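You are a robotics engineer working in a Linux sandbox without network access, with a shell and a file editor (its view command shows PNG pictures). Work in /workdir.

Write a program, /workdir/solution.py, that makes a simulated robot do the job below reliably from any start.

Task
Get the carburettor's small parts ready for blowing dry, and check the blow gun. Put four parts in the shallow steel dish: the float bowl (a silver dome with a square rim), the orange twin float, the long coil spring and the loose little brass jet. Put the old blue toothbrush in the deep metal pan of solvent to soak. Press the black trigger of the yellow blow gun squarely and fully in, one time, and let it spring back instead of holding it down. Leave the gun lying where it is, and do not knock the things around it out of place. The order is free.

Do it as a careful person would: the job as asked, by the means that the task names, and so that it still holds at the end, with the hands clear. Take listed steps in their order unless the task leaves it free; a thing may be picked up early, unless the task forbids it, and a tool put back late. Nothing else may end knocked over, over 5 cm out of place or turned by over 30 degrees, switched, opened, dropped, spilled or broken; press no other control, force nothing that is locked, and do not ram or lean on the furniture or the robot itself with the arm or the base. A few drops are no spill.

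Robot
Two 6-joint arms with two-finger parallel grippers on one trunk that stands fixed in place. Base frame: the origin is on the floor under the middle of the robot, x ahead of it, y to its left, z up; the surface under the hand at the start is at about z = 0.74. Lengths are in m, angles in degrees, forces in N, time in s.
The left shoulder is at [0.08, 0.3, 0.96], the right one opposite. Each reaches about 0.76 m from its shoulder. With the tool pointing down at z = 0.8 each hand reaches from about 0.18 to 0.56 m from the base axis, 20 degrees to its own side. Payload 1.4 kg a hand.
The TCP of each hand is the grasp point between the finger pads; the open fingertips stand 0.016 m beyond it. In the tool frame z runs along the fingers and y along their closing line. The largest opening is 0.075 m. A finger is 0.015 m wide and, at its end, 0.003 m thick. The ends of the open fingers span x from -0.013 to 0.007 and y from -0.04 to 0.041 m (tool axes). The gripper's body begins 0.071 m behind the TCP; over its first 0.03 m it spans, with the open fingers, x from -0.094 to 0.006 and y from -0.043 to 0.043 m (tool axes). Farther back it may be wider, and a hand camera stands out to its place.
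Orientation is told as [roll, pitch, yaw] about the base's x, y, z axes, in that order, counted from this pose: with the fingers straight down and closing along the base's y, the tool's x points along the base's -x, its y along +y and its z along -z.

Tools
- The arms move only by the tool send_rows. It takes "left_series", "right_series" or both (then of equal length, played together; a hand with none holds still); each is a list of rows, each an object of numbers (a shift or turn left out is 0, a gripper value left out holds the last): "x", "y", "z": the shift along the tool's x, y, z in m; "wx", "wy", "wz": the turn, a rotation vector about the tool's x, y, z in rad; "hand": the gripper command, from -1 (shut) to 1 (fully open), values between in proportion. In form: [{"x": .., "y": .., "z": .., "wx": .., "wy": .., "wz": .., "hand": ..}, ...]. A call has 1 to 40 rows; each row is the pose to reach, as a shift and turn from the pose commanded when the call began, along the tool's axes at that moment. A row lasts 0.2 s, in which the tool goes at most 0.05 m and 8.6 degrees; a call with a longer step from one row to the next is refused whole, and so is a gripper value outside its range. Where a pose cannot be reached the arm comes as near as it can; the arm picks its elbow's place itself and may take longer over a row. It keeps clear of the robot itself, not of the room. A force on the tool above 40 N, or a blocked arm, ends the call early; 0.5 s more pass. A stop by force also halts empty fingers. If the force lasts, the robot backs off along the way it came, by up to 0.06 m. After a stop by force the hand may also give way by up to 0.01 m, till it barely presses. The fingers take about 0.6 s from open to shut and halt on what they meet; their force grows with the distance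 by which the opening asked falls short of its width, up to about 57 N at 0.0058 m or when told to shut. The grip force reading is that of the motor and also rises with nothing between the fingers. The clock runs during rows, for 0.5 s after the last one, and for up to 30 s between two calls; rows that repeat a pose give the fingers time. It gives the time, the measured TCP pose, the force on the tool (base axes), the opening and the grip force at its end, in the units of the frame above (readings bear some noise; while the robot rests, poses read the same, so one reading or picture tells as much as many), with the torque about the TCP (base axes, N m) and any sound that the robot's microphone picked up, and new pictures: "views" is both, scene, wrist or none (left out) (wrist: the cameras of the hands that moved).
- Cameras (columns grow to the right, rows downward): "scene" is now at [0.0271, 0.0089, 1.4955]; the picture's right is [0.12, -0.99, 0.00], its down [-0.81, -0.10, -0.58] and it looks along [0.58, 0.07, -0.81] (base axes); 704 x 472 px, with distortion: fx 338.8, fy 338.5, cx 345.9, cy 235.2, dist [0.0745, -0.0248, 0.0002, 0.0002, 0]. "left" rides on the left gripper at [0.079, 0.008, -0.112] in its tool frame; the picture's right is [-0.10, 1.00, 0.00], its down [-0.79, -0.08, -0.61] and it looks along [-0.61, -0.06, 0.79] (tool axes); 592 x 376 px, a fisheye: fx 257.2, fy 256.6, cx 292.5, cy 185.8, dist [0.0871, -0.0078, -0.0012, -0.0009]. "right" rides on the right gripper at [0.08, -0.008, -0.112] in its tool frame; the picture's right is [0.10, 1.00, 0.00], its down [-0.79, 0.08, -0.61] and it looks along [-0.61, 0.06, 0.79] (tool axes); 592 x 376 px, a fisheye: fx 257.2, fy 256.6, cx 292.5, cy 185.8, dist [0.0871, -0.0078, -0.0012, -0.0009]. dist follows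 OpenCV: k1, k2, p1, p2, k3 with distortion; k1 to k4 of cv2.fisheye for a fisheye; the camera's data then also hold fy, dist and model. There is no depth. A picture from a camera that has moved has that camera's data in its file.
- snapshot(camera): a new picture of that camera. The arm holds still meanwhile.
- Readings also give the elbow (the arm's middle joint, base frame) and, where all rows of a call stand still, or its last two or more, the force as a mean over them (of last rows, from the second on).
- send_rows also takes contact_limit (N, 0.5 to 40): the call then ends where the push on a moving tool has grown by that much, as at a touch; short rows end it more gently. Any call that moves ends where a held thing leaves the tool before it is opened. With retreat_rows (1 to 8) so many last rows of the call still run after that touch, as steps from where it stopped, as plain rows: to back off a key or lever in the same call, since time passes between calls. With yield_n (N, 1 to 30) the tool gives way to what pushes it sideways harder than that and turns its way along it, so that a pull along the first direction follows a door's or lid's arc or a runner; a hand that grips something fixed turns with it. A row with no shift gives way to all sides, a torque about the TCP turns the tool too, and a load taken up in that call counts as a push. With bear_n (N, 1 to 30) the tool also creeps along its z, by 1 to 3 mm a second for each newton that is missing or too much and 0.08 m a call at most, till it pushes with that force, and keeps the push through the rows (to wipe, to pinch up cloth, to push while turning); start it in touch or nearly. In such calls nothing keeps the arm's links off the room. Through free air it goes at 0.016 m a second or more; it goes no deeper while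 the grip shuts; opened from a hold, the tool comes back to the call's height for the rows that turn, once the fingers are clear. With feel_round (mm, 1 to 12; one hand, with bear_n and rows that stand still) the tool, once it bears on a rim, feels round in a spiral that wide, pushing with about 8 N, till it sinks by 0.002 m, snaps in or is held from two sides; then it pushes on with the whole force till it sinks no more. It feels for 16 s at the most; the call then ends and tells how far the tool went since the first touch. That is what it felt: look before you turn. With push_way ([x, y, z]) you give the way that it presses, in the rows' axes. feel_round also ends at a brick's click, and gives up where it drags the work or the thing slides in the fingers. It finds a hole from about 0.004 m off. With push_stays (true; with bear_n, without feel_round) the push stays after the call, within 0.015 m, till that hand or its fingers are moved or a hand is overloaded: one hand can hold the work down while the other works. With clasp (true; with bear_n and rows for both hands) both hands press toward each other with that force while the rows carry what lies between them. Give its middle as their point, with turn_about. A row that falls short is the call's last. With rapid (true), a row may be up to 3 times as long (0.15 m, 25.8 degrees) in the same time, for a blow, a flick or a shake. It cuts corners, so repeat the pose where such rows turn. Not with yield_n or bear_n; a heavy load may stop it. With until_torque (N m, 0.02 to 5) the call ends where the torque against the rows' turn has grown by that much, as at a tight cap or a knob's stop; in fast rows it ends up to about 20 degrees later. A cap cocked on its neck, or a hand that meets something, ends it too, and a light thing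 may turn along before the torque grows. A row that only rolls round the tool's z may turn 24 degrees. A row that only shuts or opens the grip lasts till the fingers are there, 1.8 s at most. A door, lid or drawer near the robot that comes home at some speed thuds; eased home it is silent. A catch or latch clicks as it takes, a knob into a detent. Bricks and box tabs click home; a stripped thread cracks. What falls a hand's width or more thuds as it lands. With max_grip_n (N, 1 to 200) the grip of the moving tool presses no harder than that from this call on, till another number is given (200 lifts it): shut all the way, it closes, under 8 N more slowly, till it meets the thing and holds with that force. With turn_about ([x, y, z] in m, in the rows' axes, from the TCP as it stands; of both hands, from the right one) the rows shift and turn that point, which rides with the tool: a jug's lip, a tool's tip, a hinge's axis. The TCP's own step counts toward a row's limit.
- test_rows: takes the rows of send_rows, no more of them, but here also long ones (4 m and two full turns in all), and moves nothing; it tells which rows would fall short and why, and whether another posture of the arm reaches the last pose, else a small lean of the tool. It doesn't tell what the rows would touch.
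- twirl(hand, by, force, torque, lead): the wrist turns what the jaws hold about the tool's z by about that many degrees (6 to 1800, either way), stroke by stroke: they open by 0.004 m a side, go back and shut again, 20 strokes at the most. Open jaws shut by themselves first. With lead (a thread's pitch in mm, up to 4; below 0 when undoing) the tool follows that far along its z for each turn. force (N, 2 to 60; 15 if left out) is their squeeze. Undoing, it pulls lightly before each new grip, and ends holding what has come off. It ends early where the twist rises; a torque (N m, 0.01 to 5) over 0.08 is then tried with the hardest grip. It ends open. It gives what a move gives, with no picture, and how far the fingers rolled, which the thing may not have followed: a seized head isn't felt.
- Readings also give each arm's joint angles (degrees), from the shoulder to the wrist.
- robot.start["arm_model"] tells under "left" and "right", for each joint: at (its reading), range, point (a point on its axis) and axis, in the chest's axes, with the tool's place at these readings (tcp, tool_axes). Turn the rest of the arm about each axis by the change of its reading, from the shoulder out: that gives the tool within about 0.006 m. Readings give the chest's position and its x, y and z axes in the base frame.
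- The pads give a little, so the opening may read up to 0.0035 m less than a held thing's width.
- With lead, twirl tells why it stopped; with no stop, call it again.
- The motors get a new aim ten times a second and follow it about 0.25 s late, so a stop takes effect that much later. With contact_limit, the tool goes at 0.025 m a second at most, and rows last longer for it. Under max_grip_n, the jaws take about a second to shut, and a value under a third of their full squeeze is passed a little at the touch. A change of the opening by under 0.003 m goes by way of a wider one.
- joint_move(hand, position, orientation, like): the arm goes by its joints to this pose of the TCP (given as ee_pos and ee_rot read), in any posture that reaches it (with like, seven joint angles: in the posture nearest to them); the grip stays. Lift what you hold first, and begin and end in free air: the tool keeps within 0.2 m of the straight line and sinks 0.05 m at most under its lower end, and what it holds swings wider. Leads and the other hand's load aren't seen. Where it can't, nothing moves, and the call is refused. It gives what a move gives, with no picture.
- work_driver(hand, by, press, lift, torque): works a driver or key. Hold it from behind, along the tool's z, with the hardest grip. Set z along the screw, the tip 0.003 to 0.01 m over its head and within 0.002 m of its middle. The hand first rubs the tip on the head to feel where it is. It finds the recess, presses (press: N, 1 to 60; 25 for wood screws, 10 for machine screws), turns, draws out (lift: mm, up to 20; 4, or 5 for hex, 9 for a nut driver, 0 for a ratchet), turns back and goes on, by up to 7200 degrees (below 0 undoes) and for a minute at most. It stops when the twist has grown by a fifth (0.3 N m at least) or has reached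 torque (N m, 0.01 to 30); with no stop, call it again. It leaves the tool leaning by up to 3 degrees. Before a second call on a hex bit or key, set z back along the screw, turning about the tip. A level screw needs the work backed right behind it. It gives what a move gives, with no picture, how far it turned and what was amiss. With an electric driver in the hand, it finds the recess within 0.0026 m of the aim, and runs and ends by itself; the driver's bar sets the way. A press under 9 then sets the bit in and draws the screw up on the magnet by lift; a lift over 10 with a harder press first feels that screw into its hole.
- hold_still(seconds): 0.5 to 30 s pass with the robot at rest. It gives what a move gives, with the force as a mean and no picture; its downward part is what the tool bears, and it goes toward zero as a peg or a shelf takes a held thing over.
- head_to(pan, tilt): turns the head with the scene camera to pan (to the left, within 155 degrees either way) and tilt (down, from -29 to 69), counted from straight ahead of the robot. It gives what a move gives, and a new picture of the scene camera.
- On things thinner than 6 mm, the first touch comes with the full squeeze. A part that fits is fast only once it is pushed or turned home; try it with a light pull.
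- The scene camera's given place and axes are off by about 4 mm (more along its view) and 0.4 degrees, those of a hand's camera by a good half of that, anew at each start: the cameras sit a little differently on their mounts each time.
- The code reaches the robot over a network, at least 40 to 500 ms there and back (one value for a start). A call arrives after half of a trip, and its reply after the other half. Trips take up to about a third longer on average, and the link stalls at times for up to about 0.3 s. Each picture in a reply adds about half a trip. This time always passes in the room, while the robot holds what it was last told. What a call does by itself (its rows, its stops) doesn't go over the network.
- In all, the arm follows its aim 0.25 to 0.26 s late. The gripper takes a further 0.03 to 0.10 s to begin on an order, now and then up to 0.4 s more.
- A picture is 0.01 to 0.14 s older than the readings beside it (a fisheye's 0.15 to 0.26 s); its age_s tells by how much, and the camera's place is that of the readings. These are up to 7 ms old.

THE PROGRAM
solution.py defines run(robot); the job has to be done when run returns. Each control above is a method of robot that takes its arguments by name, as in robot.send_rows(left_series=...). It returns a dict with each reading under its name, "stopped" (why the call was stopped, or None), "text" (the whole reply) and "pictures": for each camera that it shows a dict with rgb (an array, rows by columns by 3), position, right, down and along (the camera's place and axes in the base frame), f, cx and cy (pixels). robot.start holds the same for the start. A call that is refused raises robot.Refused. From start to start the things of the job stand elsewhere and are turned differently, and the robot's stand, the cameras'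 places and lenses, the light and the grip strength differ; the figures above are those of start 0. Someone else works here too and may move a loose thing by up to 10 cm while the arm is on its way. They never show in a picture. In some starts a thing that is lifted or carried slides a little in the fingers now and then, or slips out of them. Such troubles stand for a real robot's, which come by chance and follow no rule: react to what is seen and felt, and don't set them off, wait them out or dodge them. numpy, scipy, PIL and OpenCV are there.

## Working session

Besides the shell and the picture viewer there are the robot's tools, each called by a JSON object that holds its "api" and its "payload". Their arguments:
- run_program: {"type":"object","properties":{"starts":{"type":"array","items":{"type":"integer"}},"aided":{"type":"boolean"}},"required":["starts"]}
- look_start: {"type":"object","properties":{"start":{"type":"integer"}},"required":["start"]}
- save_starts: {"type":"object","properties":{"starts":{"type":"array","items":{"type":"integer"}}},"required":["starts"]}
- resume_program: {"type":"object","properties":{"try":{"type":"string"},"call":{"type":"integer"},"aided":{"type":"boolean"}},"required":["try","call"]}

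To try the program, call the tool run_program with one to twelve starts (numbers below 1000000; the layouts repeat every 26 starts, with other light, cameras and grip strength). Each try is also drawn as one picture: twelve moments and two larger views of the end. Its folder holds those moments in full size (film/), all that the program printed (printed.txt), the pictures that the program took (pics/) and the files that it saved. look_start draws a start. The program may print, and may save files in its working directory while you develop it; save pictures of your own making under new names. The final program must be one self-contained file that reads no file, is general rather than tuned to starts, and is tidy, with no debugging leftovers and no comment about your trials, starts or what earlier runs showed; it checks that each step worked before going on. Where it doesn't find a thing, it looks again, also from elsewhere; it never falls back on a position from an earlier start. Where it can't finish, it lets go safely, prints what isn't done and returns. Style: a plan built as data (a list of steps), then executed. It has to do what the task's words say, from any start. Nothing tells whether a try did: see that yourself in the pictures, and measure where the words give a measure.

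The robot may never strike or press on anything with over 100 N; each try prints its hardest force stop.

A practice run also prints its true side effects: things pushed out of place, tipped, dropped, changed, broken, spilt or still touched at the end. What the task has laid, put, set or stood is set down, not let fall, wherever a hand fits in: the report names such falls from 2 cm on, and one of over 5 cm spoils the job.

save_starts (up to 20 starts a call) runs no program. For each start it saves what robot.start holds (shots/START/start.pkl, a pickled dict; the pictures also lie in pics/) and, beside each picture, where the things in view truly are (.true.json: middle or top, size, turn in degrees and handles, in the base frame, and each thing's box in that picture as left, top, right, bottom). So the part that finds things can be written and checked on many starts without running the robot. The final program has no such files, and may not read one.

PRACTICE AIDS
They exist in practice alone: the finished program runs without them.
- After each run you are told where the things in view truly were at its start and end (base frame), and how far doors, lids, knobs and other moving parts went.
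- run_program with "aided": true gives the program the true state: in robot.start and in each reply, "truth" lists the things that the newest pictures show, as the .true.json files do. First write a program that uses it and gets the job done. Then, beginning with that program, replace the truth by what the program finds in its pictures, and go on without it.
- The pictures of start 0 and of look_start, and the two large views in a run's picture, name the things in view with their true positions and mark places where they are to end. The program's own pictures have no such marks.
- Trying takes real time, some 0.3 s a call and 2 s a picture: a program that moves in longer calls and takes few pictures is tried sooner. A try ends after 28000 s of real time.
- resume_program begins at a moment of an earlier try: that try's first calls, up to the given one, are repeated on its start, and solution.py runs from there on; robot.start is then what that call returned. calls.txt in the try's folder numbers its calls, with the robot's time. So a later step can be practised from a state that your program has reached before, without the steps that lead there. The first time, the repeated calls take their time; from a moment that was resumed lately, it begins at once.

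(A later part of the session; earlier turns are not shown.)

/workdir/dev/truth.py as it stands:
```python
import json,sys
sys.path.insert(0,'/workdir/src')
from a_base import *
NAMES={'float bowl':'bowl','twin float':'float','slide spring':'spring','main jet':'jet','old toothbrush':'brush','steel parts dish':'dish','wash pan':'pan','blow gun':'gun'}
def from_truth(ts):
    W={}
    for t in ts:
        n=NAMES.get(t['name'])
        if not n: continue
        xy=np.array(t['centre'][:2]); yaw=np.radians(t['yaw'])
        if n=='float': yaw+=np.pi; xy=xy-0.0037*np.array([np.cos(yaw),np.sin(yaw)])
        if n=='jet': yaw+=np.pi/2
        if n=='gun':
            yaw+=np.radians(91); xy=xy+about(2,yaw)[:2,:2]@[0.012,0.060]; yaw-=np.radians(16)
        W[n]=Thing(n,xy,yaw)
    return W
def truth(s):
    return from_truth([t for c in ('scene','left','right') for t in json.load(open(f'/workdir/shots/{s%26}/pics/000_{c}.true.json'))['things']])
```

```bash
cd /workdir; ls; ls dev src runs; cat src/a_base.py
```

```text
dev
pics
runs
shots
solution.py
src
start0
tmp
dev:
geo.py
kin.py
lay.py
mk.sh
mont.py
p1.py
reg.py
t1.py
t2.py
t3.py
t4.py
t5.py
t6.py
t7.py
t8.py
truth.py
x1.py
x2.py
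x_common.py

runs:
003_start11
004_start11

src:
a_base.py
b_view.py
c_plan.py
"""Put the carburettor's parts in the dish, soak the toothbrush and test the blow gun.

The head camera gives a map of the bench. Each hand picture is matched to the bench's grain in
that map, which tells where the hand truly is. Things are found by colour and outline, and grips
are chosen among many by reach and clearance. The job itself is the list PLAN at the end.
Lengths are in m; angles are in rad unless they are said to be degrees.
"""
from dataclasses import dataclass
from itertools import product

import cv2
import numpy as np
from scipy.optimize import least_squares
from scipy.spatial.transform import Rotation

BENCH = 0.74
UP = np.array([0.0, 0.0, 1.0])
DOWN = np.diag([-1.0, 1.0, -1.0])
SIGN = {"left": 1.0, "right": -1.0}

# Things as they lie, in their own axes: blocks of (x, y, half length, half width, turn, height).
BLOCKS = {
    "bowl": [(0, 0, 0.0285, 0.0285, 0, 0.003), (0, 0, 0.025, 0.025, 0, 0.024),
             (0, 0, 0.013, 0.013, 0, 0.038)],
    "float": [(0, 0.0143, 0.014, 0.0062, 0, 0.017), (0, -0.0143, 0.014, 0.0062, 0, 0.017),
              (0.012, 0, 0.002, 0.013, 0, 0.012), (0.0175, 0, 0.004, 0.006, 0, 0.013)],
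    "spring": [(0, 0, 0.036, 0.007, 0, 0.015)],
    "jet": [(0.0045, 0, 0.0095, 0.0024, 0, 0.006), (-0.009, 0, 0.0045, 0.0036, 0, 0.007)],
    "brush": [(-0.036, 0, 0.035, 0.007, 0, 0.009), (-0.083, 0, 0.012, 0.007, 0, 0.009),
              (0.03, 0, 0.03, 0.0035, 0, 0.009), (0.078, 0, 0.017, 0.006, 0, 0.016)],
    "gun": [(0, 0, 0.048, 0.0125, 0, 0.021), (0.045, -0.0215, 0.034, 0.0105, -1.29, 0.021),
            (0.011, -0.0383, 0.03, 0.0027, 0.09, 0.017), (0.0655, -0.094, 0.041, 0.002, -1.29, 0.013)],
}
# Round vessels: radius at the floor, radius at the rim, height.
TUBS = {"dish": (0.065, 0.073, 0.041), "pan": (0.086, 0.098, 0.1)}


class Trouble(Exception):
    """A step has not worked and may be tried again."""


# ---------------------------------------------------------------- poses

def about(axis, angle):
    """Rotation matrices about the x, y or z axis (0, 1, 2)."""
    angle = np.asarray(angle, float)
    i, j = (axis + 1) % 3, (axis + 2) % 3
    m = np.zeros(angle.shape + (3, 3))
    m[..., axis, axis] = 1
    m[..., i, i] = m[..., j, j] = np.cos(angle)
    m[..., j, i], m[..., i, j] = np.sin(angle), -np.sin(angle)
    return m


def turn(vector):
    return Rotation.from_rotvec(vector).as_matrix()


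def turn_of(matrix):
    return Rotation.from_matrix(matrix).as_rotvec()


def pose(place, axes):
    """4 x 4 poses from places and rotation matrices."""
    place = np.asarray(place, float)
    m = np.zeros(np.broadcast_shapes(place.shape[:-1], axes.shape[:-2]) + (4, 4))
    m[..., :3, :3], m[..., :3, 3], m[..., 3, 3] = axes, place, 1
    return m


def shifted(poses, shift):
    return pose(poses[..., :3, 3] + shift, poses[..., :3, :3])


def carry(poses, points):
    """Points given in the axes of each pose, in the outer axes."""
    return points @ np.swapaxes(poses[..., :3, :3], -1, -2) + poses[..., None, :3, 3]


def facing(yaw, lean):
    """Tool axes with a level closing line; with a lean over 0 the fingers point ahead."""
    return about(2, yaw) @ about(1, -np.asarray(lean)) @ DOWN


def combinations(*values):
    return [v.ravel() for v in np.meshgrid(*values, indexing="ij")]


@dataclass
class Thing:
    name: str
    xy: np.ndarray
    yaw: float = 0.0
    score: float = 0.0

    @property
    def pose(self):
        return pose([*self.xy, BENCH], about(2, self.yaw))

    def distance(self, points):
        """How far points are from the thing's surface."""
        x, y, z = np.moveaxis((points - self.pose[:3, 3]) @ about(2, self.yaw), -1, 0)
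        if self.name in TUBS:
            floor, rim, height = TUBS[self.name]
            r, flare = np.hypot(x, y) - floor, rim - floor
            t = np.clip((r * flare + z * height) / (flare ** 2 + height ** 2), 0, 1)
            return np.hypot(r - t * flare, z - t * height) - 0.002
        least = np.inf
        for bx, by, length, width, angle, height in BLOCKS[self.name]:
            c, s = np.cos(angle), np.sin(angle)
            a = np.abs(c * (x - bx) + s * (y - by)) - length
            b = np.abs(c * (y - by) - s * (x - bx)) - width
            outside = np.sqrt(sum(np.maximum(d, 0) ** 2 for d in (a, b, z - height)))
            least = np.minimum(least, outside + np.minimum(np.maximum(np.maximum(a, b), z - height), 0))
        return least


def block_points(block, levels, spacing=1.0):
    """Points round a block's sides at these shares of its height."""
    x, y, length, width, angle, height = block
    a, b, z = combinations(*(np.linspace(-h, h, int(2 * h / spacing) + 2) for h in (length, width)),
                           np.multiply(levels, height))
    rim = (np.abs(a) == length) | (np.abs(b) == width)
    return np.column_stack([a, b, z])[rim] @ about(2, angle).T + [x, y, 0]


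def thing_points(name):
    return np.vstack([block_points(block, (0, 1), 0.009) for block in BLOCKS[name]])
```

```bash
cd /workdir; cat src/b_view.py; cat dev/t8.py
```

```text
from a_base import *

# ---------------------------------------------------------------- pictures

def blur(image, sigma):
    return cv2.GaussianBlur(image, (0, 0), sigma)


def masked_blur(image, mask, sigma):
    weight = mask.astype(np.float32)
    total = blur(weight, sigma) + 1e-4
    if image.ndim == 3:
        weight, total = weight[..., None], total[..., None]
    return blur(image * weight, sigma) / total


def sample(image, pixels):
    pixels = pixels.astype(np.float32)
    return cv2.remap(image, pixels[..., 0], pixels[..., 1], cv2.INTER_LINEAR)


def grid(low, high, step, height=0.0):
    """Points of a level plane at this height over the bench; rows run along x, columns along y."""
    x, y = np.meshgrid(*(np.arange(a, b + step / 2, step) for a, b in zip(low, high)), indexing="ij")
    return np.dstack([x, y, np.full_like(x, BENCH + height)])


class View:
    """A picture with its lens, its camera's pose, and a mask of the pixels that show the room."""

    def __init__(self, picture):
        self.rgb = np.asarray(picture["rgb"], np.float32)
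        axes = np.column_stack([picture["right"], picture["down"], picture["along"]])
        self.pose = pose(picture["position"], turn(turn_of(axes)))
        self.focal = np.array([picture["f"], picture.get("fy", picture["f"])])
        self.centre = np.array([picture["cx"], picture["cy"]])
        self.fisheye = picture.get("model") == "fisheye"
        self.dist = np.asarray(picture.get("dist", np.zeros(5)), float)
        v, u = np.indices(self.rgb.shape[:2])
        in_circle = np.hypot(u - self.centre[0], v - self.centre[1]) < 1.2 * self.focal[0]
        self.mask = (in_circle | (not self.fisheye)).astype(np.float32)
        self.matched = False

    @property
    def eye(self):
        return self.pose[:3, 3]

    def pixels(self, points, camera=None):
        camera = self.pose if camera is None else camera
        q, k = (points - camera[:3, 3]) @ camera[:3, :3], self.dist
        r = np.hypot(q[..., 0], q[..., 1]) + 1e-12
        if self.fisheye:
            t = np.arctan2(r, q[..., 2])
            scale = np.polyval([k[3], k[2], k[1], k[0], 1], np.minimum(t * t, 2))
        else:
            t = r / np.maximum(q[..., 2], 1e-3)
            scale = np.polyval([k[4], k[1], k[0], 1], np.minimum(t * t, 3))
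        return np.clip(q[..., :2] * (t * scale / r)[..., None] * self.focal + self.centre, -9999, 9999)

    def shows(self, points):
        return sample(self.mask, self.pixels(points)) > 0.99

    def hide(self, pixels, margin=5):
        hull = cv2.convexHull(np.round(pixels).astype(np.int32))
        cv2.fillConvexPoly(self.mask, hull, 0)
        cv2.polylines(self.mask, [hull], True, 0, 2 * margin)

    def onto(self, points, height):
        """Where points appear on the level plane at this height over the bench."""
        rays = points - self.eye
        return self.eye[:2] + rays[..., :2] * (BENCH + height - self.eye[2]) / np.minimum(rays[..., 2:], -0.01)


class BenchMap:
    """The bench's grain as the head camera sees it; hand pictures are matched to it."""
    LOW, HIGH, STEP, PATCH = (0.13, -0.7), (1.05, 0.7), 0.002, 12

    def __init__(self, view):
        self.points = grid(self.LOW, self.HIGH, self.STEP)
        self.grain = self.grain_of(view)[0]

    def grain_of(self, view):
        logs = np.log(blur(view.rgb, 0.7) + 8)
        flat = sample(np.dstack([logs.mean(2), 1.5 * (logs[..., 0] - logs[..., 2])]), view.pixels(self.points))
        pixel_size = ((self.points - view.eye) ** 2).sum(2) / (view.eye[2] - BENCH) / view.focal[0]
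        seen = view.shows(self.points) & (pixel_size < 0.009)
        grain = masked_blur(flat, seen, 1) - masked_blur(flat, seen, 5)
        strength = np.sqrt(masked_blur((grain ** 2).sum(2), seen, 3) + 0.015 ** 2)
        return grain * (seen / strength)[..., None], seen

    def pairs(self, view, reach):
        """Patches of the bench: where the view puts them, and where the map has them."""
        grain, seen = self.grain_of(view)
        h, size = self.PATCH, 2 * self.PATCH + 1
        padded = cv2.copyMakeBorder(self.grain, reach, reach, reach, reach, cv2.BORDER_CONSTANT)
        whole = cv2.blur(seen.astype(np.float32), (size, size))[h:-h, h:-h] > 0.85
        stride = max(5, int(np.sqrt(whole.sum() / 260)))
        found = []
        for i, j in np.argwhere(whole[::stride, ::stride]) * stride:
            fit = cv2.matchTemplate(padded[i:i + size + 2 * reach, j:j + size + 2 * reach],
                                    grain[i:i + size, j:j + size], cv2.TM_CCORR_NORMED)
            _, peak, _, (b, a) = cv2.minMaxLoc(fit)
            if peak > 0.4 and 0 < a < 2 * reach and 0 < b < 2 * reach:
                before, after = np.array([fit[a - 1, b], fit[a, b - 1]]), np.array([fit[a + 1, b], fit[a, b + 1]])
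                shift = (before - after) / (before + after - 2 * peak - 1e-6) / 2 + [a - reach, b - reach]
                found.append(self.points[i + h, j + h] + [[0, 0, 0], [*shift * self.STEP, 0]])
        return np.swapaxes(np.reshape(found, (-1, 2, 3)), 0, 1)

    def match(self, view, pivot):
        """Correct the view's pose, mostly by a turn about the pivot, and tell whether that worked."""
        first = view.pose
        for reaches in ((14, 4), (45, 12, 4)):
            view.matched = all(self.refine(view, first, pivot, reach) for reach in reaches)
            if view.matched:
                break
            view.pose = first
        return view.matched

    def refine(self, view, first, pivot, reach):
        seen, mapped = self.pairs(view, reach)
        if len(seen) < 25:
            return False
        rays = (seen - view.eye) @ view.pose[:3, :3]

        def camera(change):
            return pose(pivot + change[:3], turn(change[3:])) @ shifted(first, -pivot)

        def misses(change):
            eye, d = camera(change)[:3, 3], rays @ camera(change)[:3, :3].T
            return (eye + d * (BENCH - eye[2]) / d[:, 2:] - mapped)[:, :2]

        # Begin with the patches that have shifted as their neighbours have.
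        shift = mapped - seen
        neighbours = np.argsort(np.linalg.norm(seen[:, None] - seen, axis=2), axis=1)[:, :15]
        miss, change = np.linalg.norm(shift - np.median(shift[neighbours], axis=1), axis=1), np.zeros(6)
        for scale in (0.004, 0.008, 0.004, 0.002, 0.0015, 0.0015):
            weight = 1 / (1 + (miss[:, None] / scale) ** 2) / 0.002
            change = least_squares(lambda c: np.r_[(misses(c) * weight).ravel(), c[:3] / 0.01, c[3:] / 0.06],
                                   change, method="lm").x
            miss = np.linalg.norm(misses(change), axis=1)
        view.pose = camera(change)
        return (miss < 0.0025).sum() >= max(20, len(miss) * (0.5 if reach < 10 else 0.2))


def finger_edges():
    """Points on the outline of the open fingers in tool axes, and each a step along that outline."""
    z = np.linspace(0.011, -0.04, 18)
    knots = [-0.012, -0.006, 0, 0.01, 0.02, 0.03, 0.04]
    back = np.interp(-z, knots, [0.0038, 0.0045, 0.0055, 0.0075, 0.0113, 0.0154, 0.02])
    lines = []
    for side in (-1, 1):
        lines += [np.column_stack([0 * z + 0.006, side * (WIDEST / 2 + back), z])[::side],
                  np.column_stack([0.95 * z - 0.0212, side * (WIDEST / 2 + 0.0013 - 0.06 * z), z])[::-side]]
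    return np.vstack([line[:-1] for line in lines]), np.vstack([line[1:] for line in lines])


def fit_mount(views, mount):
    """The hand camera's pose in tool axes, shifted so that the open fingers fit their outline."""
    start, end = finger_edges()
    along = views[0].pixels(end, mount) - views[0].pixels(start, mount)
    across = 1.3 * along[:, ::-1] * [1, -1] / np.linalg.norm(along, axis=1)[:, None]
    for step in (0.001, 0.00025):
        shifts = np.column_stack(combinations(*[np.arange(-7, 8) * step] * 3))
        pixels = views[0].pixels((start + end) / 2 - shifts[:, None], mount)
        fit = 0
        for view in views:
            logs = np.log(blur(view.rgb, 0.8) + 8)
            warm = 2 * logs[..., 0] - logs[..., 2]
            fit = fit + np.tanh(sample(warm, pixels + across) - sample(warm, pixels - across)).sum(1)
        mount = shifted(mount, shifts[fit.argmax()])
    return mount

import pickle,time
from truth import *
from b_view import *
A=[]
for s in range(40):
    d=pickle.load(open(f'../shots/{s}/start.pkl','rb')); o=[]
    for h in SIGN:
        v=View(d['pictures'][h]); T=pose(d[h+'_ee_pos'],Rotation.from_euler('xyz',d[h+'_ee_rot'],degrees=True).as_matrix()@DOWN)
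        m=np.linalg.inv(T)@v.pose
        o+=list((fit_mount([v],m)-m)[:3,3]*1000)
    A.append(o)
A=np.array(A);print(A[:12],A.mean(0),A.std(0))
L=pickle.load(open('../runs/003_start11/log.pkl','rb'))
for n,kw,d in L:
    for h in SIGN:
        if h in d['pictures'] and d.get(h+'_gripper_width')==0.075:
            v=View(d['pictures'][h]); T=pose(d[h+'_ee_pos'],Rotation.from_euler('xyz',d[h+'_ee_rot'],degrees=True).as_matrix()@DOWN)
            m=np.linalg.inv(T)@v.pose
            print(h,np.round(fit_mount([v],m)[:3,3]*1000,1),end='; ')
```

```bash
cd /workdir; cat src/c_plan.py; cat dev/p1.py; cat dev/truth.py
```

```text
from a_base import *

# ---------------------------------------------------------------- the arm's geometry

UPPER, FORE, KINK, WRIST = 0.264, 0.2522, np.radians(13.76), 0.074
HAND = np.array([0.044, 0.0, 0.1663])
LOWEST = np.radians([-100, -60, 30, -86, 8, -115])
HIGHEST = np.radians([100, 110, 170, 86, 172, 115])
STAND_FRONT, STAND_TOP = 0.166, 0.852
WIDEST = 0.075


def shoulder(side):
    return np.array([0.06, 0.3 * SIGN[side], 0.96])


def forward(side, joints):
    """The tool's poses at these joint angles."""
    s = SIGN[side]
    a, b, c, d, e, f = np.moveaxis(joints, -1, 0)
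    links = ((UPPER, b), (FORE, b + c - KINK), (WRIST, b + c + d))
    r = 0.02 + sum(length * np.sin(angle) for length, angle in links)
    z = sum(length * np.cos(angle) for length, angle in links)
    axes = (about(2, -s * a) @ about(1, b + c + d - np.pi) @ about(0, s * (e - np.pi / 2))
            @ about(2, s * f) @ DOWN)
    return pose(shoulder(side) + np.stack([r * np.cos(a), -s * r * np.sin(a), z], -1) + axes @ HAND, axes)


def inverse(side, poses):
    """The joint angles of these poses; out of reach, the elbow comes out straight."""
    s, axes = SIGN[side], poses[..., :3, :3]
    x, y, z = np.moveaxis(poses[..., :3, 3] - axes @ HAND - shoulder(side), -1, 0)
    heading = np.arctan2(y, x)
    m = about(2, -heading) @ axes @ DOWN
    pitch = np.arctan2(m[..., 0, 2], m[..., 2, 2])
    r, z = np.hypot(x, y) - 0.02 + WRIST * np.sin(pitch), z + WRIST * np.cos(pitch)
    bend = np.arccos(np.clip((r * r + z * z - UPPER ** 2 - FORE ** 2) / (2 * UPPER * FORE), -1, 1))
    b = np.arctan2(r, z) - np.arctan2(FORE * np.sin(bend), UPPER + FORE * np.cos(bend))
    return np.stack([-s * heading, b, bend + KINK, pitch + np.pi - b - bend - KINK,
                     np.pi / 2 - s * np.arcsin(np.clip(m[..., 1, 2], -1, 1)),
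                     s * np.arctan2(m[..., 1, 0], m[..., 1, 1])], -1)


def strain(joints):
    """A cost that grows near the joints' limits and is infinite beyond them."""
    room = np.degrees(np.minimum(joints - LOWEST, HIGHEST - joints))
    near = np.maximum(1 - room / [10, 10, 25, 10, 15, 10], 0)
    return np.where(room.min(-1) < 0, np.inf, 3 * (near ** 2).sum(-1))


def hand_balls(opening):
    """The fingers, the gripper's body and the camera as balls (x, y, z, radius) in tool axes."""
    balls = []
    for z in np.linspace(0.016, -0.061, 12):
        heel = -0.006 - 0.95 * (0.016 - z)
        thick = np.interp(-z, [-0.016, 0, 0.03, 0.06], [0.003, 0.007, 0.018, 0.035])
        for side, (x, y) in product((-1, 1), ((0.006, 0), (0.006, thick), (heel, 0), (heel, thick),
                                              (heel / 2, thick))):
            balls.append((x, side * (opening / 2 + y), z, 0))
    half = max(0.056, opening / 2 + 0.038) - 0.016
    balls += [(x, y, -0.076, 0.019) for x in np.linspace(-0.079, -0.009, 4) for y in np.linspace(-half, half, 6)]
    balls += [(-0.044, 0, z, r) for z, r in ((-0.115, 0.036), (-0.15, 0.04), (-0.19, 0.05))]
    balls += [(x, 0, -0.12, 0.012) for x in (0.01, 0.03, 0.05)] + [(0.086, 0, -0.121, 0.022)]
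    return np.array(balls)


def held_balls(name, held):
    """A thing whose pose in the tool's axes is held, as balls in those axes."""
    return np.pad(carry(held, thing_points(name)), ((0, 0), (0, 1)))


def clearance(poses, balls, things, bench=True):
    """For each pose, the least gap between the balls and the things, the stand and the bench.

    With bench false, the points that have no radius may touch the bench.
    """
    points = carry(poses, balls[:, :3])
    ahead, above = points[..., 0] - STAND_FRONT, points[..., 2] - STAND_TOP
    gap = np.hypot(np.maximum(ahead, 0), np.maximum(above, 0)) - 0.004
    gap = np.minimum(gap, np.where((balls[:, 3] > 0) | bench, points[..., 2] - BENCH, np.inf))
    for thing in things:
        gap = np.minimum(gap, thing.distance(points))
    return (gap - balls[:, 3]).min(-1)


def crowding(gap, wanted, least):
    """A cost that grows as a gap shrinks under the wanted one and is infinite under the least."""
    return np.where(gap < least, np.inf, 4 * np.maximum((wanted - gap) / (wanted - least), 0) ** 2)


def cheapest(costs, further, batch=120, batches=40):
    """The index and cost of the best choice; further(indices) adds the costs that take long."""
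    best, order = (None, np.inf), np.argsort(costs)
    for k in range(0, min(len(order), batch * batches), batch):
        some = order[k:k + batch]
        some = some[costs[some] < best[1]]
        if not len(some):
            break
        total = costs[some] + further(some)
        if total.min() < best[1]:
            best = (some[total.argmin()], total.min())
    return best


# ---------------------------------------------------------------- choosing grips and places

@dataclass
class Grip:
    """A way to hold a thing: the tool's pose in the thing's axes, and the jaws' widths."""
    tool: np.ndarray
    width: float
    opening: float
    cost: float


# Ways to hold: place along the thing, turn in degrees, width, opening, fingertips' height, cost.
HOLDS = {
    "bowl": [(0, a, 0.051, WIDEST, 0.006, 0) for a in (0, 90, 180, 270)],
    "float": [(0, a + off, 0.041, 0.066, 0.002, (off / 12) ** 2)
              for a in (0, 180) for off in (0, -8, 8, -16, 16)]
             + [(0.006, a + off, 0.03, 0.062, 0.002, 2.5 + (off / 12) ** 2)
                for a in (90, 270) for off in (0, -8, 8)],
    "spring": [(x, a + off, 0.014, opening, 0.0, abs(x) * 50 + (off / 12) ** 2 + (0.04 - opening) * 50)
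               for x in (0, -0.01, 0.01, -0.02, 0.02) for a in (0, 180) for off in (0, -12, 12)
               for opening in (0.04, 0.03)],
    "jet": [(-0.005, a + off, 0.006, 0.028, -0.002, (off / 12) ** 2) for a in (0, 180) for off in (0, -12, 12)],
    "brush": [(x, a + off, 0.014 if x < 0 else 0.008, 0.04, -0.001, (off / 9) ** 2 + cost)
              for x, cost in ((-0.072, 0.5), (-0.06, 0.1), (-0.048, 0), (-0.03, 0), (-0.012, 0.1),
                              (0.01, 1), (0.03, 2), (0.05, 3))
              for a in (0, 180) for off in (0, -10, 10)],
    "gun": [(-0.005, a, 0.053, WIDEST, 0.004, 0) for a in (0, 180)],
}
LEANS = np.radians([-30, -20, -10, 0, 10, 20, 30, 35, 40, 44, 48])
SQUEEZE_LINE = -0.0148
RELEASE = 0.012


def grips(name):
    """All the grips that are considered for a thing."""
    found = []
    for (x, angle, width, opening, height, cost), lean in product(HOLDS[name], LEANS):
        axes = facing(np.radians(angle), lean)
        place = np.array([x, SQUEEZE_LINE if name == "gun" else 0, 0]) - axes @ [-0.003, 0, 0.01]
        place[2] = height + 0.016 * np.cos(lean) + 0.006 * abs(np.sin(lean))
        found.append(Grip(pose(place, axes), width, opening, cost + ((np.degrees(lean) - 15) / 40) ** 2))
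    return found


def grip_costs(arm, places, options, others):
    """The cost of each grip on a thing that lies at each of these poses: (grips, poses)."""
    costs = np.empty((len(options), len(places)))
    for cost, grip in zip(costs, options):
        way = shifted((places @ grip.tool)[:, None], np.outer([0, 0.025, HOVER], UP))
        cost[:] = grip.cost + strain(arm.joints_for(way)).max(-1)
        able = np.isfinite(cost)
        if able.any():
            gap = clearance(way[able], hand_balls(grip.opening), others, bench=False).min(-1)
            cost[able] += crowding(gap, 0.018, 0.002)
    return costs


def possible_grips(arm, thing, others):
    """The grips that this arm can take on a thing where it lies, as (cost, grip), best first."""
    options = grips(thing.name)
    costs = grip_costs(arm, thing.pose[None], options, others)[:, 0]
    return [(costs[k], options[k]) for k in np.argsort(costs) if np.isfinite(costs[k])]


HOVER = 0.055


def way_into_dish(arm, name, grip, dish, others):
    """The best place in the dish for a held part: cost, and tool poses from there up and out."""
    steps = np.arange(-0.056, 0.057, 0.004 if name == "bowl" else 0.007)
    x, y, yaw = combinations(steps, steps, np.radians(np.arange(0, 360, 15)))
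    places = pose(np.column_stack([x, y, 0 * x]) + [*dish.xy, BENCH + 0.004], about(2, yaw))
    outline = thing_points(name)
    points = carry(places, outline[outline[:, 2] == 0])
    to_wall = TUBS["dish"][0] - np.linalg.norm(points[..., :2] - dish.xy, axis=-1).max(-1)
    fits = to_wall > 0.002
    places, points, gap = places[fits], points[fits], to_wall[fits]
    for thing in others:
        gap = np.minimum(gap, thing.distance(points).min(-1))
    # Parts keep to the side, so that the next ones find room.
    cost = crowding(gap, 0.007, -0.002) + (0.055 - np.hypot(x, y)[fits]) * (60 if name == "bowl" else 30)
    tools, costs = [], []
    for tip in np.radians([0] if name == "bowl" else [0, -15, 15, -30, 30]):
        tipped = grip.tool @ pose([0, 0, 0], about(1, tip))
        heights = carry(tipped @ np.linalg.inv(grip.tool), outline)[:, 2]
        tools.append(places @ shifted(tipped, -heights.min() * UP))
        costs.append(cost + 200 * (heights.mean() - heights.min() - outline[:, 2].mean()))
    ways = shifted(np.concatenate(tools)[:, None], np.outer([0, 0.025, HOVER], UP))
    balls = hand_balls(min(grip.width + RELEASE, WIDEST))
    best, cost = cheapest(
        np.concatenate(costs) + strain(arm.joints_for(ways[:, ::2])).max(-1),
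        lambda k: crowding(clearance(ways[k, 0], balls, [dish, *others], bench=False), 0.009, 0.001))
    return cost, None if best is None else ways[best]


def brush_rests(pan):
    """Poses of the brush with its head on the pan's floor and its handle at the rim, with costs."""
    slope, heading, roll = combinations(np.radians([31, 35, 40, 46, 53]), np.radians(np.arange(0, 360, 10)),
                                        np.radians(np.arange(-120, 121, 12)))
    _, rim, height = TUBS["pan"]
    out = np.minimum(height / np.tan(slope) + 0.008 / np.sin(slope) - rim + 0.004, 0.073)
    head = np.column_stack([out * np.cos(heading), out * np.sin(heading), 0 * out]) + [*pan.xy, BENCH + 0.011]
    axes = about(2, heading) @ about(1, slope) @ about(0, roll)
    return pose(head - axes @ [0.095, 0, 0.006], axes), (np.degrees(slope) - 31) / 6 + 0.25 * roll ** 2


def way_into_pan(arm, grip, pan, others, bound=np.inf):
    """The best rest in the pan for the held brush: cost, and tool poses from there up and out."""
    rests, cost = brush_rests(pan)
    back = shoulder(arm.side) * [1, 1, 0] - [*pan.xy, 0]
    rise = np.outer([0, 0.03, 0.06, 0.09, 0.115], UP) + np.outer([0, 0, 0.003, 0.008, 0.015], back / np.linalg.norm(back))
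    ways = shifted((rests @ grip.tool)[:, None], rise)
    cost = cost + strain(arm.joints_for(ways[:, ::4])).max(-1)
    # The fingertips are to stay out of the solvent.
    cost += 100 * np.maximum(BENCH + 0.062 - carry(ways[:, 0], np.array([[0, 0, 0.016]]))[:, 0, 2], 0)
    balls = hand_balls(grip.width + RELEASE)
    brush = held_balls("brush", np.linalg.inv(grip.tool))

    def tightness(k):
        return (crowding(clearance(ways[k, :2], balls, [pan, *others]).min(-1), 0.016, 0.004)
                + crowding(clearance(ways[k, 1:], brush, [pan]).min(-1), 0.004, -0.001))

    best, cost = cheapest(np.where(cost < bound, cost, np.inf), tightness, 40, 12)
    return cost, None if best is None else ways[best]

from truth import *
from c_plan import *
import time
class FA:
    def __init__(s,side): s.side=side
    def joints_for(s,p): return inverse(s.side,p)
A={k:FA(k) for k in SIGN}
def desc(g):
    z=g.tool[:3,2]; x=-g.tool[:3,0]; y=g.tool[:3,1]
    return f"x{g.tool[0,3]*1000:.0f} a{np.degrees(np.arctan2(-y[0],y[1])):.0f} l{np.degrees(np.arcsin(x[2])):.0f}"
if __name__=='__main__':
  for s in range(26):
    W=truth(s); out=[]; t0=time.time()
    for n in ('gun','bowl','float','spring','jet'):
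        oth=[t for k,t in W.items() if k!=n]
        best=(np.inf,)
        for side in SIGN:
            G=possible_grips(A[side],W[n],oth)
            if not G or G[0][0]>best[0]: continue
            c,g=G[0]
            c2,way=(0,None) if n=='gun' else way_into_dish(A[side],n,g,W['dish'],[t for t in oth if t.name!='dish'])
            if c+min(c2,50)<best[0]: best=(c+min(c2,50),c,c2,side,g,way)
        if len(best)==1: out.append(n+' NONE'); continue
        _,c,c2,side,g,way=best
        out.append(f"{n} {side[0]} {c:.1f}+{c2:.1f} {desc(g)}")
        if way is not None:
            P=way[0]@np.linalg.inv(g.tool); W[n]=Thing(n,P[:2,3],np.arctan2(P[1,0],P[0,0]))
    t1=time.time()
    oth=[t for k,t in W.items() if k!='brush']; best=(np.inf,)
    G=possible_grips(A['left'],W['brush'],oth)
    for c,g in G:
        if c>best[0]: break
        c2,way=way_into_pan(A['left'],g,W['pan'],[],best[0]-c)
        if c+c2<best[0]: best=(c+c2,c,c2,g,way)
    if len(best)>1:
        _,c,c2,g,way=best; P=way[0]@np.linalg.inv(g.tool)
        out.append(f"brush {c:.1f}+{c2:.1f} {desc(g)} sl{-np.degrees(np.arcsin(P[2,0])):.0f}")
    else: out.append(f'brush NONE {len(G)} {G[0][0] if G else 0:.1f}')
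    print(s,' | '.join(out),f'{t1-t0:.0f}s {time.time()-t1:.0f}s',flush=True)
import json,sys
sys.path.insert(0,'/workdir/src')
from a_base import *
NAMES={'float bowl':'bowl','twin float':'float','slide spring':'spring','main jet':'jet','old toothbrush':'brush','steel parts dish':'dish','wash pan':'pan','blow gun':'gun'}
def from_truth(ts):
    W={}
    for t in ts:
        n=NAMES.get(t['name'])
        if not n: continue
        xy=np.array(t['centre'][:2]); yaw=np.radians(t['yaw'])
        if n=='float': yaw+=np.pi; xy=xy-0.0037*np.array([np.cos(yaw),np.sin(yaw)])
        if n=='jet': yaw+=np.pi/2
        if n=='gun':
            yaw+=np.radians(91); xy=xy+about(2,yaw)[:2,:2]@[0.012,0.060]; yaw-=np.radians(16)
        W[n]=Thing(n,xy,yaw)
    return W
def truth(s):
    return from_truth([t for c in ('scene','left','right') for t in json.load(open(f'/workdir/shots/{s%26}/pics/000_{c}.true.json'))['things']])
```

```bash
cd /workdir; cat dev/reg.py; cat dev/x_common.py; cat dev/x2.py; cat dev/mk.sh; cat dev/mont.py; cat dev/t4.py
```

```text
from geo import *
from scipy.optimize import least_squares
X1,Y1,RES=1.0,0.65,0.002
NX,NY=440,650
GX,GY=np.meshgrid(X1-RES*np.arange(NX),Y1-RES*np.arange(NY),indexing='ij')
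GRID=np.stack([GX,GY,np.full_like(GX,BENCH)],-1)
def handmask(cam,side):
    m=np.full((cam.h,cam.w),255,np.uint8)
    poly=np.array([[225,135],[236,145],[224,262],[290,265],[290,290],[343,290],[347,150],[362,146],[462,265],[410,330],[410,376],[150,376],[110,262],[140,212]])
    if side=='left': poly[:,0]=585-poly[:,0]
    cv2.fillPoly(m,[poly],0)
    v,u=np.mgrid[:cam.h,:cam.w]
    m[np.hypot(u-cam.c[0],v-cam.c[1])>308]=0
    return m
def grain(cam,mask,sig=(1.0,5.0)):
    px=cam.project(GRID).astype(np.float32)
    g=np.log(cv2.GaussianBlur(cam.rgb.astype(np.float32),(0,0),0.7)+8)
    g=np.dstack([g.mean(2),1.5*(g[...,0]-g[...,2])])
    o=cv2.remap(g,px[...,0],px[...,1],cv2.INTER_LINEAR)
    m=(cv2.remap(mask,px[...,0],px[...,1],cv2.INTER_LINEAR)>250)
    d=GRID-cam.p; r=np.linalg.norm(d,axis=2)
    m&=r*r/(cam.p[2]-BENCH)/cam.f[0]<0.007
    w=m.astype(np.float32)
    bl=lambda s:cv2.GaussianBlur(o*w[...,None],(0,0),s)/(cv2.GaussianBlur(w,(0,0),s)[...,None]+1e-4)
    t=bl(sig[0])-bl(sig[1])
    e=np.sqrt(cv2.GaussianBlur((t*t).sum(2)*w,(0,0),3)/(cv2.GaussianBlur(w,(0,0),3)+1e-4)+0.015**2)
    return t/e[...,None]*w[...,None],m
def register(cam,mask,ref,refm,tcp):
    p0,R0=cam.p.copy(),cam.R.copy()
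    x=np.zeros(6)
    def setp(x):
        Q=turn(x[3:]); cam.R=Q@R0; cam.p=tcp+x[:3]+Q@(p0-tcp)
    for S,H in ((40,14),(10,12),(4,12)):
        t,m=grain(cam,mask)
        cover=cv2.blur(m.astype(np.float32),(2*H+1,2*H+1))
        rp=cv2.copyMakeBorder(ref,S,S,S,S,cv2.BORDER_CONSTANT)
        A=[];B=[];C=[]
        for i in range(H,NX-H,12):
            for j in range(H,NY-H,12):
                if cover[i,j]<0.85: continue
                r=cv2.matchTemplate(rp[i-H:i+H+1+2*S,j-H:j+H+1+2*S],t[i-H:i+H+1,j-H:j+H+1],cv2.TM_CCORR_NORMED)
                _,v,_,(b,a)=cv2.minMaxLoc(r)
                if v<0.4 or not(0<a<2*S and 0<b<2*S): continue
                da=0.5*(r[a-1,b]-r[a+1,b])/(r[a-1,b]-2*v+r[a+1,b]-1e-9); db=0.5*(r[a,b-1]-r[a,b+1])/(r[a,b-1]-2*v+r[a,b+1]-1e-9)
                A.append(GRID[i,j]);B.append(GRID[i,j]-RES*np.array([a+da-S,b+db-S,0]));C.append(v)
        A=np.array(A);B=np.array(B)
        if len(A)<8: return None
        rays=(A-cam.p)@cam.R
        def res(x):
            setp(x); d=rays@cam.R.T
            return (cam.p+d*((BENCH-cam.p[2])/d[:,2])[:,None]-B)[:,:2]
        if S==40:
            best=-1
            u=rays@R0.T;u/=np.linalg.norm(u,axis=1)[:,None]; v=B-p0; v/=np.linalg.norm(v,axis=1)[:,None]
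            rng=np.random.default_rng(0)
            for _ in range(200):
                k=rng.choice(len(u),2,replace=False)
                Q=Rotation.align_vectors(v[k],u[k])[0]
                inl=np.linalg.norm(Q.apply(u)-v,axis=1)<0.02
                if inl.sum()>best: best=inl.sum();w=inl.astype(float)
        else: w=1/(1+(np.linalg.norm(res(x),axis=1)/0.006)**2)
        for sc in (0.004,0.002,0.0015,0.0015):
            x=least_squares(lambda x:np.r_[(res(x)*w[:,None]).ravel()/0.002,x[:3]/0.01,x[3:]/0.08],x).x
            e=np.linalg.norm(res(x),axis=1); w=1/(1+(e/sc)**2)
    setp(x)
    return x,(e<0.002).sum(),len(e),np.median(e)
if __name__=='__regtest__':
    import pickle,time
    for s in range(20):
        d=pickle.load(open(f'shots/{s}/start.pkl','rb'))
        sc=Camera(d['pictures']['scene'])
        ref,refm=grain(sc,np.full((sc.h,sc.w),255,np.uint8))
        for h in ('left','right'):
            c=Camera(d['pictures'][h]); t0=time.time()
            r=register(c,handmask(c,h),ref,refm,np.array(d[h+'_ee_pos']))
            print(s,h,d[h+'_ee_pos'],r and (np.round(r[0][:3]*1000,1),np.round(np.degrees(r[0][3:]),1),int(r[1]),r[2],round(float(r[3]*1000),2)),round(time.time()-t0,2))
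import pickle, time
class Rig:
    def __init__(self, robot):
        self.robot=robot; self.r=robot.start; self.log=[('start',{},robot.start)]
    def call(self,name,tag='',**kw):
        t0=time.time()
        r=getattr(self.robot,name)(**kw)
        self.log.append((name+' '+tag,kw,r))
        if 'left_ee_pos' in r: self.r=r
        return r
    def pose(self,h):
        return np.array(self.r[h+'_ee_pos']),Rotation.from_euler('xyz',self.r[h+'_ee_rot'],degrees=True).as_matrix()@DOWN
    def show(self,h,tag,p=None,R=None):
        p1,R1=self.pose(h); r=self.r
        e='' if p is None else f"err {np.round((p1-p)*1000,1)} {np.round(np.degrees(turn_of(R1@R.T)),1)}"
        print(len(self.log)-1,tag,h,r['clock'],r[h+'_ee_pos'],e,'F',r[h+'_ft_force'],'w',r[h+'_gripper_width'],r[h+'_gripper_force'],r['stopped'])
    def go(self,h,p,R,hand=None,step=0.03,rest=0,tag='',**kw):
        p=np.array(p,float)
        p0,R0=self.pose(h)
        d=R0.T@(p-p0); w=turn_of(R0.T@R)
        n=int(max(np.linalg.norm(d)/step,np.degrees(np.linalg.norm(w))/7))+1
        rows=[dict(zip(('x','y','z','wx','wy','wz'),map(float,np.r_[d,w]*min(1,(k+1)/n)))) for k in range(n+rest)]
        if hand is not None:
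            for r in rows: r['hand']=hand
        r=self.call('send_rows',tag,**{h+'_series':rows},**kw)
        self.show(h,tag,p,R)
        return r
    def save(self):
        pickle.dump(self.log,open('log.pkl','wb'))
def ori(yaw=0,tilt=0,roll=0):
    return about(2,np.radians(yaw))@about(1,-np.radians(tilt))@about(0,np.radians(roll))@DOWN
class Rig2(Rig):
    def sync(self,h,p,R):
        self.call('joint_move',hand=h,position=list(p),orientation=Rotation.from_matrix(R@DOWN).as_euler('xyz',degrees=True).tolist())
        self.C=getattr(self,'C',{}); self.C[h]=(np.array(p,float),R); self.show(h,'sync',p,R)
    def cmd(self,h,p,R,hand=None,step=0.03,rest=0,tag='',**kw):
        p=np.array(p,float)
        p0,R0=self.C[h]
        d=R0.T@(p-p0); w=turn_of(R0.T@R)
        n=int(max(np.linalg.norm(d)/step,np.degrees(np.linalg.norm(w))/7))+1
        rows=[dict(zip(('x','y','z','wx','wy','wz'),map(float,np.r_[d,w]*min(1,(k+1)/n)))) for k in range(n+rest)]
        if hand is not None:
            for r in rows: r['hand']=hand
        r=self.call('send_rows',tag,**{h+'_series':rows},**kw)
        self.C[h]=(p,R)
        self.show(h,tag,p,R)
        print('    dq',np.round(np.delete(r[h+'_joint angles'],2)-np.degrees(inverse(h,p,R)),2),[l for l in r['text'].split('\n') if not l.startswith(('right','left','chest','clock','head'))])
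        return r
    def look(self,h):
        r=self.call('snapshot',camera=h)
        c=Camera(r['pictures'][h]); p,R=self.pose(h)
        o=register(c,handmask(c,h),self.ref,None,p)
        print('    look',np.round(o[0][:3]*1000,1),np.round(np.degrees(o[0][3:]),1),o[1],o[2],np.round(R.T@(r['pictures'][h]['position']-p),4))
        self.d=o[0][:3]; self.Q=turn(o[0][3:])
def run(robot):
    g=Rig2(robot)
    try:
        g.go('left',[0.22,0.42,1.0],ori(35)); g.sync('left',[0.22,0.42,1.0],ori(35))
        g.go('right',[0.22,-0.42,1.0],ori(-35))
        r=g.call('head_to',pan=0,tilt=60)
        sc=Camera(r['pictures']['scene'])
        g.ref,_=grain(sc,np.full((sc.h,sc.w),255,np.uint8))
        h='left'
        g.cmd(h,[0.4975,0.2,0.9],ori(0,10),rest=2); g.look(h)
        g.call('hold_still',seconds=3); g.show(h,'hold',*g.C[h]); g.look(h)
        for p,t in (([0.62,0.25,0.83],45),([0.62,0.25,0.80],45),([0.63,0.25,0.80],45),([0.62,0.26,0.80],45),([0.62,0.25,0.81],45),([0.45,0.3,0.81],15),([0.45,0.3,0.78],15),([0.45,0.305,0.78],15),([0.45,0.30,0.78],15),([0.445,0.30,0.78],15),([0.45,0.30,0.78],15)):
            g.cmd(h,p,ori(0,t),rest=2); g.look(h)
        R=g.Q.T@ori(0,15)
        for z in (0.765,0.76,0.755,0.75,0.745,0.74,0.79):
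            g.cmd(h,[0.45,0.3,z],R,step=0.01,rest=2,hand=0); g.look(h)
        tgt=np.array([0.302+0.004,0.142-0.002,0.762])+0.024*np.array([np.sin(np.radians(16)),np.cos(np.radians(16)),0])
        g.cmd(h,tgt+[0,0,0.05]-g.d,g.Q.T@ori(-16),rest=2,hand=1); g.look(h)
        for dz in (0.03,0.025,0.0,0.0):
            p,R=g.pose(h); cp,cR=g.C[h]
            g.cmd(h,cp+tgt+[0,0,dz]-g.d-p,g.Q.T@ori(-16)@R.T@cR,step=0.01,rest=2); g.look(h)
            print('true err',np.round((g.pose(h)[0]+g.d-tgt)*1000,1))
        for w in (0.06,0.055,0.051,0.047,0.043,0.039,0.035):
            g.cmd(h,*g.C[h],hand=w/0.0375-1,views='wrist',max_grip_n=30)
        g.cmd(h,*g.C[h],hand=1,views='wrist')
        g.cmd(h,g.C[h][0]+[0,0,0.05],g.C[h][1],rest=2); g.look(h)
    finally:
        g.save()
#!/bin/bash
cd /workdir/dev; cat "$@" | grep -v '^from \(geo\|kin\|reg\) import' > ../solution.py
import sys,cv2,numpy as np,glob
def mont(ims,n,out='/workdir/tmp/m.png'):
    h=max(i.shape[0] for i in ims);w=max(i.shape[1] for i in ims)
    ims=[cv2.copyMakeBorder(i,0,h-i.shape[0],0,w-i.shape[1],0) for i in ims]
    while len(ims)%n: ims.append(np.zeros_like(ims[0]))
    cv2.imwrite(out,np.vstack([np.hstack(ims[i:i+n]) for i in range(0,len(ims),n)]))
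if __name__=='__main__':
    d=sys.argv[1]; n=int(sys.argv[2]); sc=float(sys.argv[3]); ims=[]
    for k in sys.argv[4:]:
        for f in sorted(glob.glob(f'{d}/pics/{k}*.png')):
            i=cv2.resize(cv2.imread(f),None,fx=sc,fy=sc,interpolation=cv2.INTER_CUBIC if sc>1 else cv2.INTER_AREA); cv2.putText(i,f.split('/')[-1][:-4],(2,14),0,0.5,(0,255,255)); ims.append(i)
    mont(ims,n)
import pickle,sys
sys.path.insert(0,'dev')
from reg import *
from mont import mont
L=pickle.load(open('runs/003_start11/log.pkl','rb'))
sc=Camera(L[3][2]['pictures']['scene'])
ref,refm=grain(sc,np.full((sc.h,sc.w),255,np.uint8))
def cam(i,h):
    j=i
    while 'left_ee_pos' not in L[j][2]: j-=1
    c=Camera(L[i][2]['pictures'][h]); register(c,handmask(c,h),ref,refm,np.array(L[j][2][h+'_ee_pos'])); return c,L[j][2]
def plane(c,o,a,b,ra,rb,res,g=0.01,gam=1.0):
    A,B=np.meshgrid(np.arange(ra[0],ra[1],res),np.arange(rb[0],rb[1],res))
    px=c.project(o+A[...,None]*a+B[...,None]*b).astype(np.float32)
    im=cv2.remap(c.rgb,px[...,0],px[...,1],cv2.INTER_CUBIC)
    im=(255*(im/255)**gam).astype(np.uint8)[...,::-1].copy()
    for u in np.arange(np.ceil(ra[0]/g),ra[1]/g):
        for v in np.arange(np.ceil(rb[0]/g),rb[1]/g):
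            cv2.circle(im,(int(round((u*g-ra[0])/res)),int(round((v*g-rb[0])/res))),2 if u%5==0 and v%5==0 else 1,(0,0,255) if u==0 or v==0 else (0,255,0),-1)
    return im
if __name__=='__main__':
    ims=[]
    for i in (44,46,48):
        c,r=cam(i,'right')
        p=np.array(r['left_ee_pos'])+[0,-0.006,0]; R=turn(np.radians([-3,-3.3,3]))@Rotation.from_euler('xyz',r['left_ee_rot'],degrees=True).as_matrix()@DOWN
        if i==44: ims.append(plane(c,p-0.0375*R[:,1],R[:,0],R[:,2],(-.12,.12),(-.2,.04),0.0004,gam=.6)); ims.append(plane(c,p,R[:,0],R[:,2],(-.12,.12),(-.2,.04),0.0004,gam=.6))
        else: ims.append(plane(c,p,R[:,1],R[:,2],(-.12,.12),(-.2,.04),0.0004,gam=.6));ims.append(plane(c,p-0.06*R[:,0],R[:,1],R[:,2],(-.12,.12),(-.2,.04),0.0004,gam=.6))
    mont(ims,3)
    c,r=cam(44,'right')
    for z in (0.86,0.87,0.88,0.893): print(z,c.on_plane(np.array([[557,176],[887,62]])/1.5,z)[:,0], sc.on_plane([[350,334]],z)[:,0])
```

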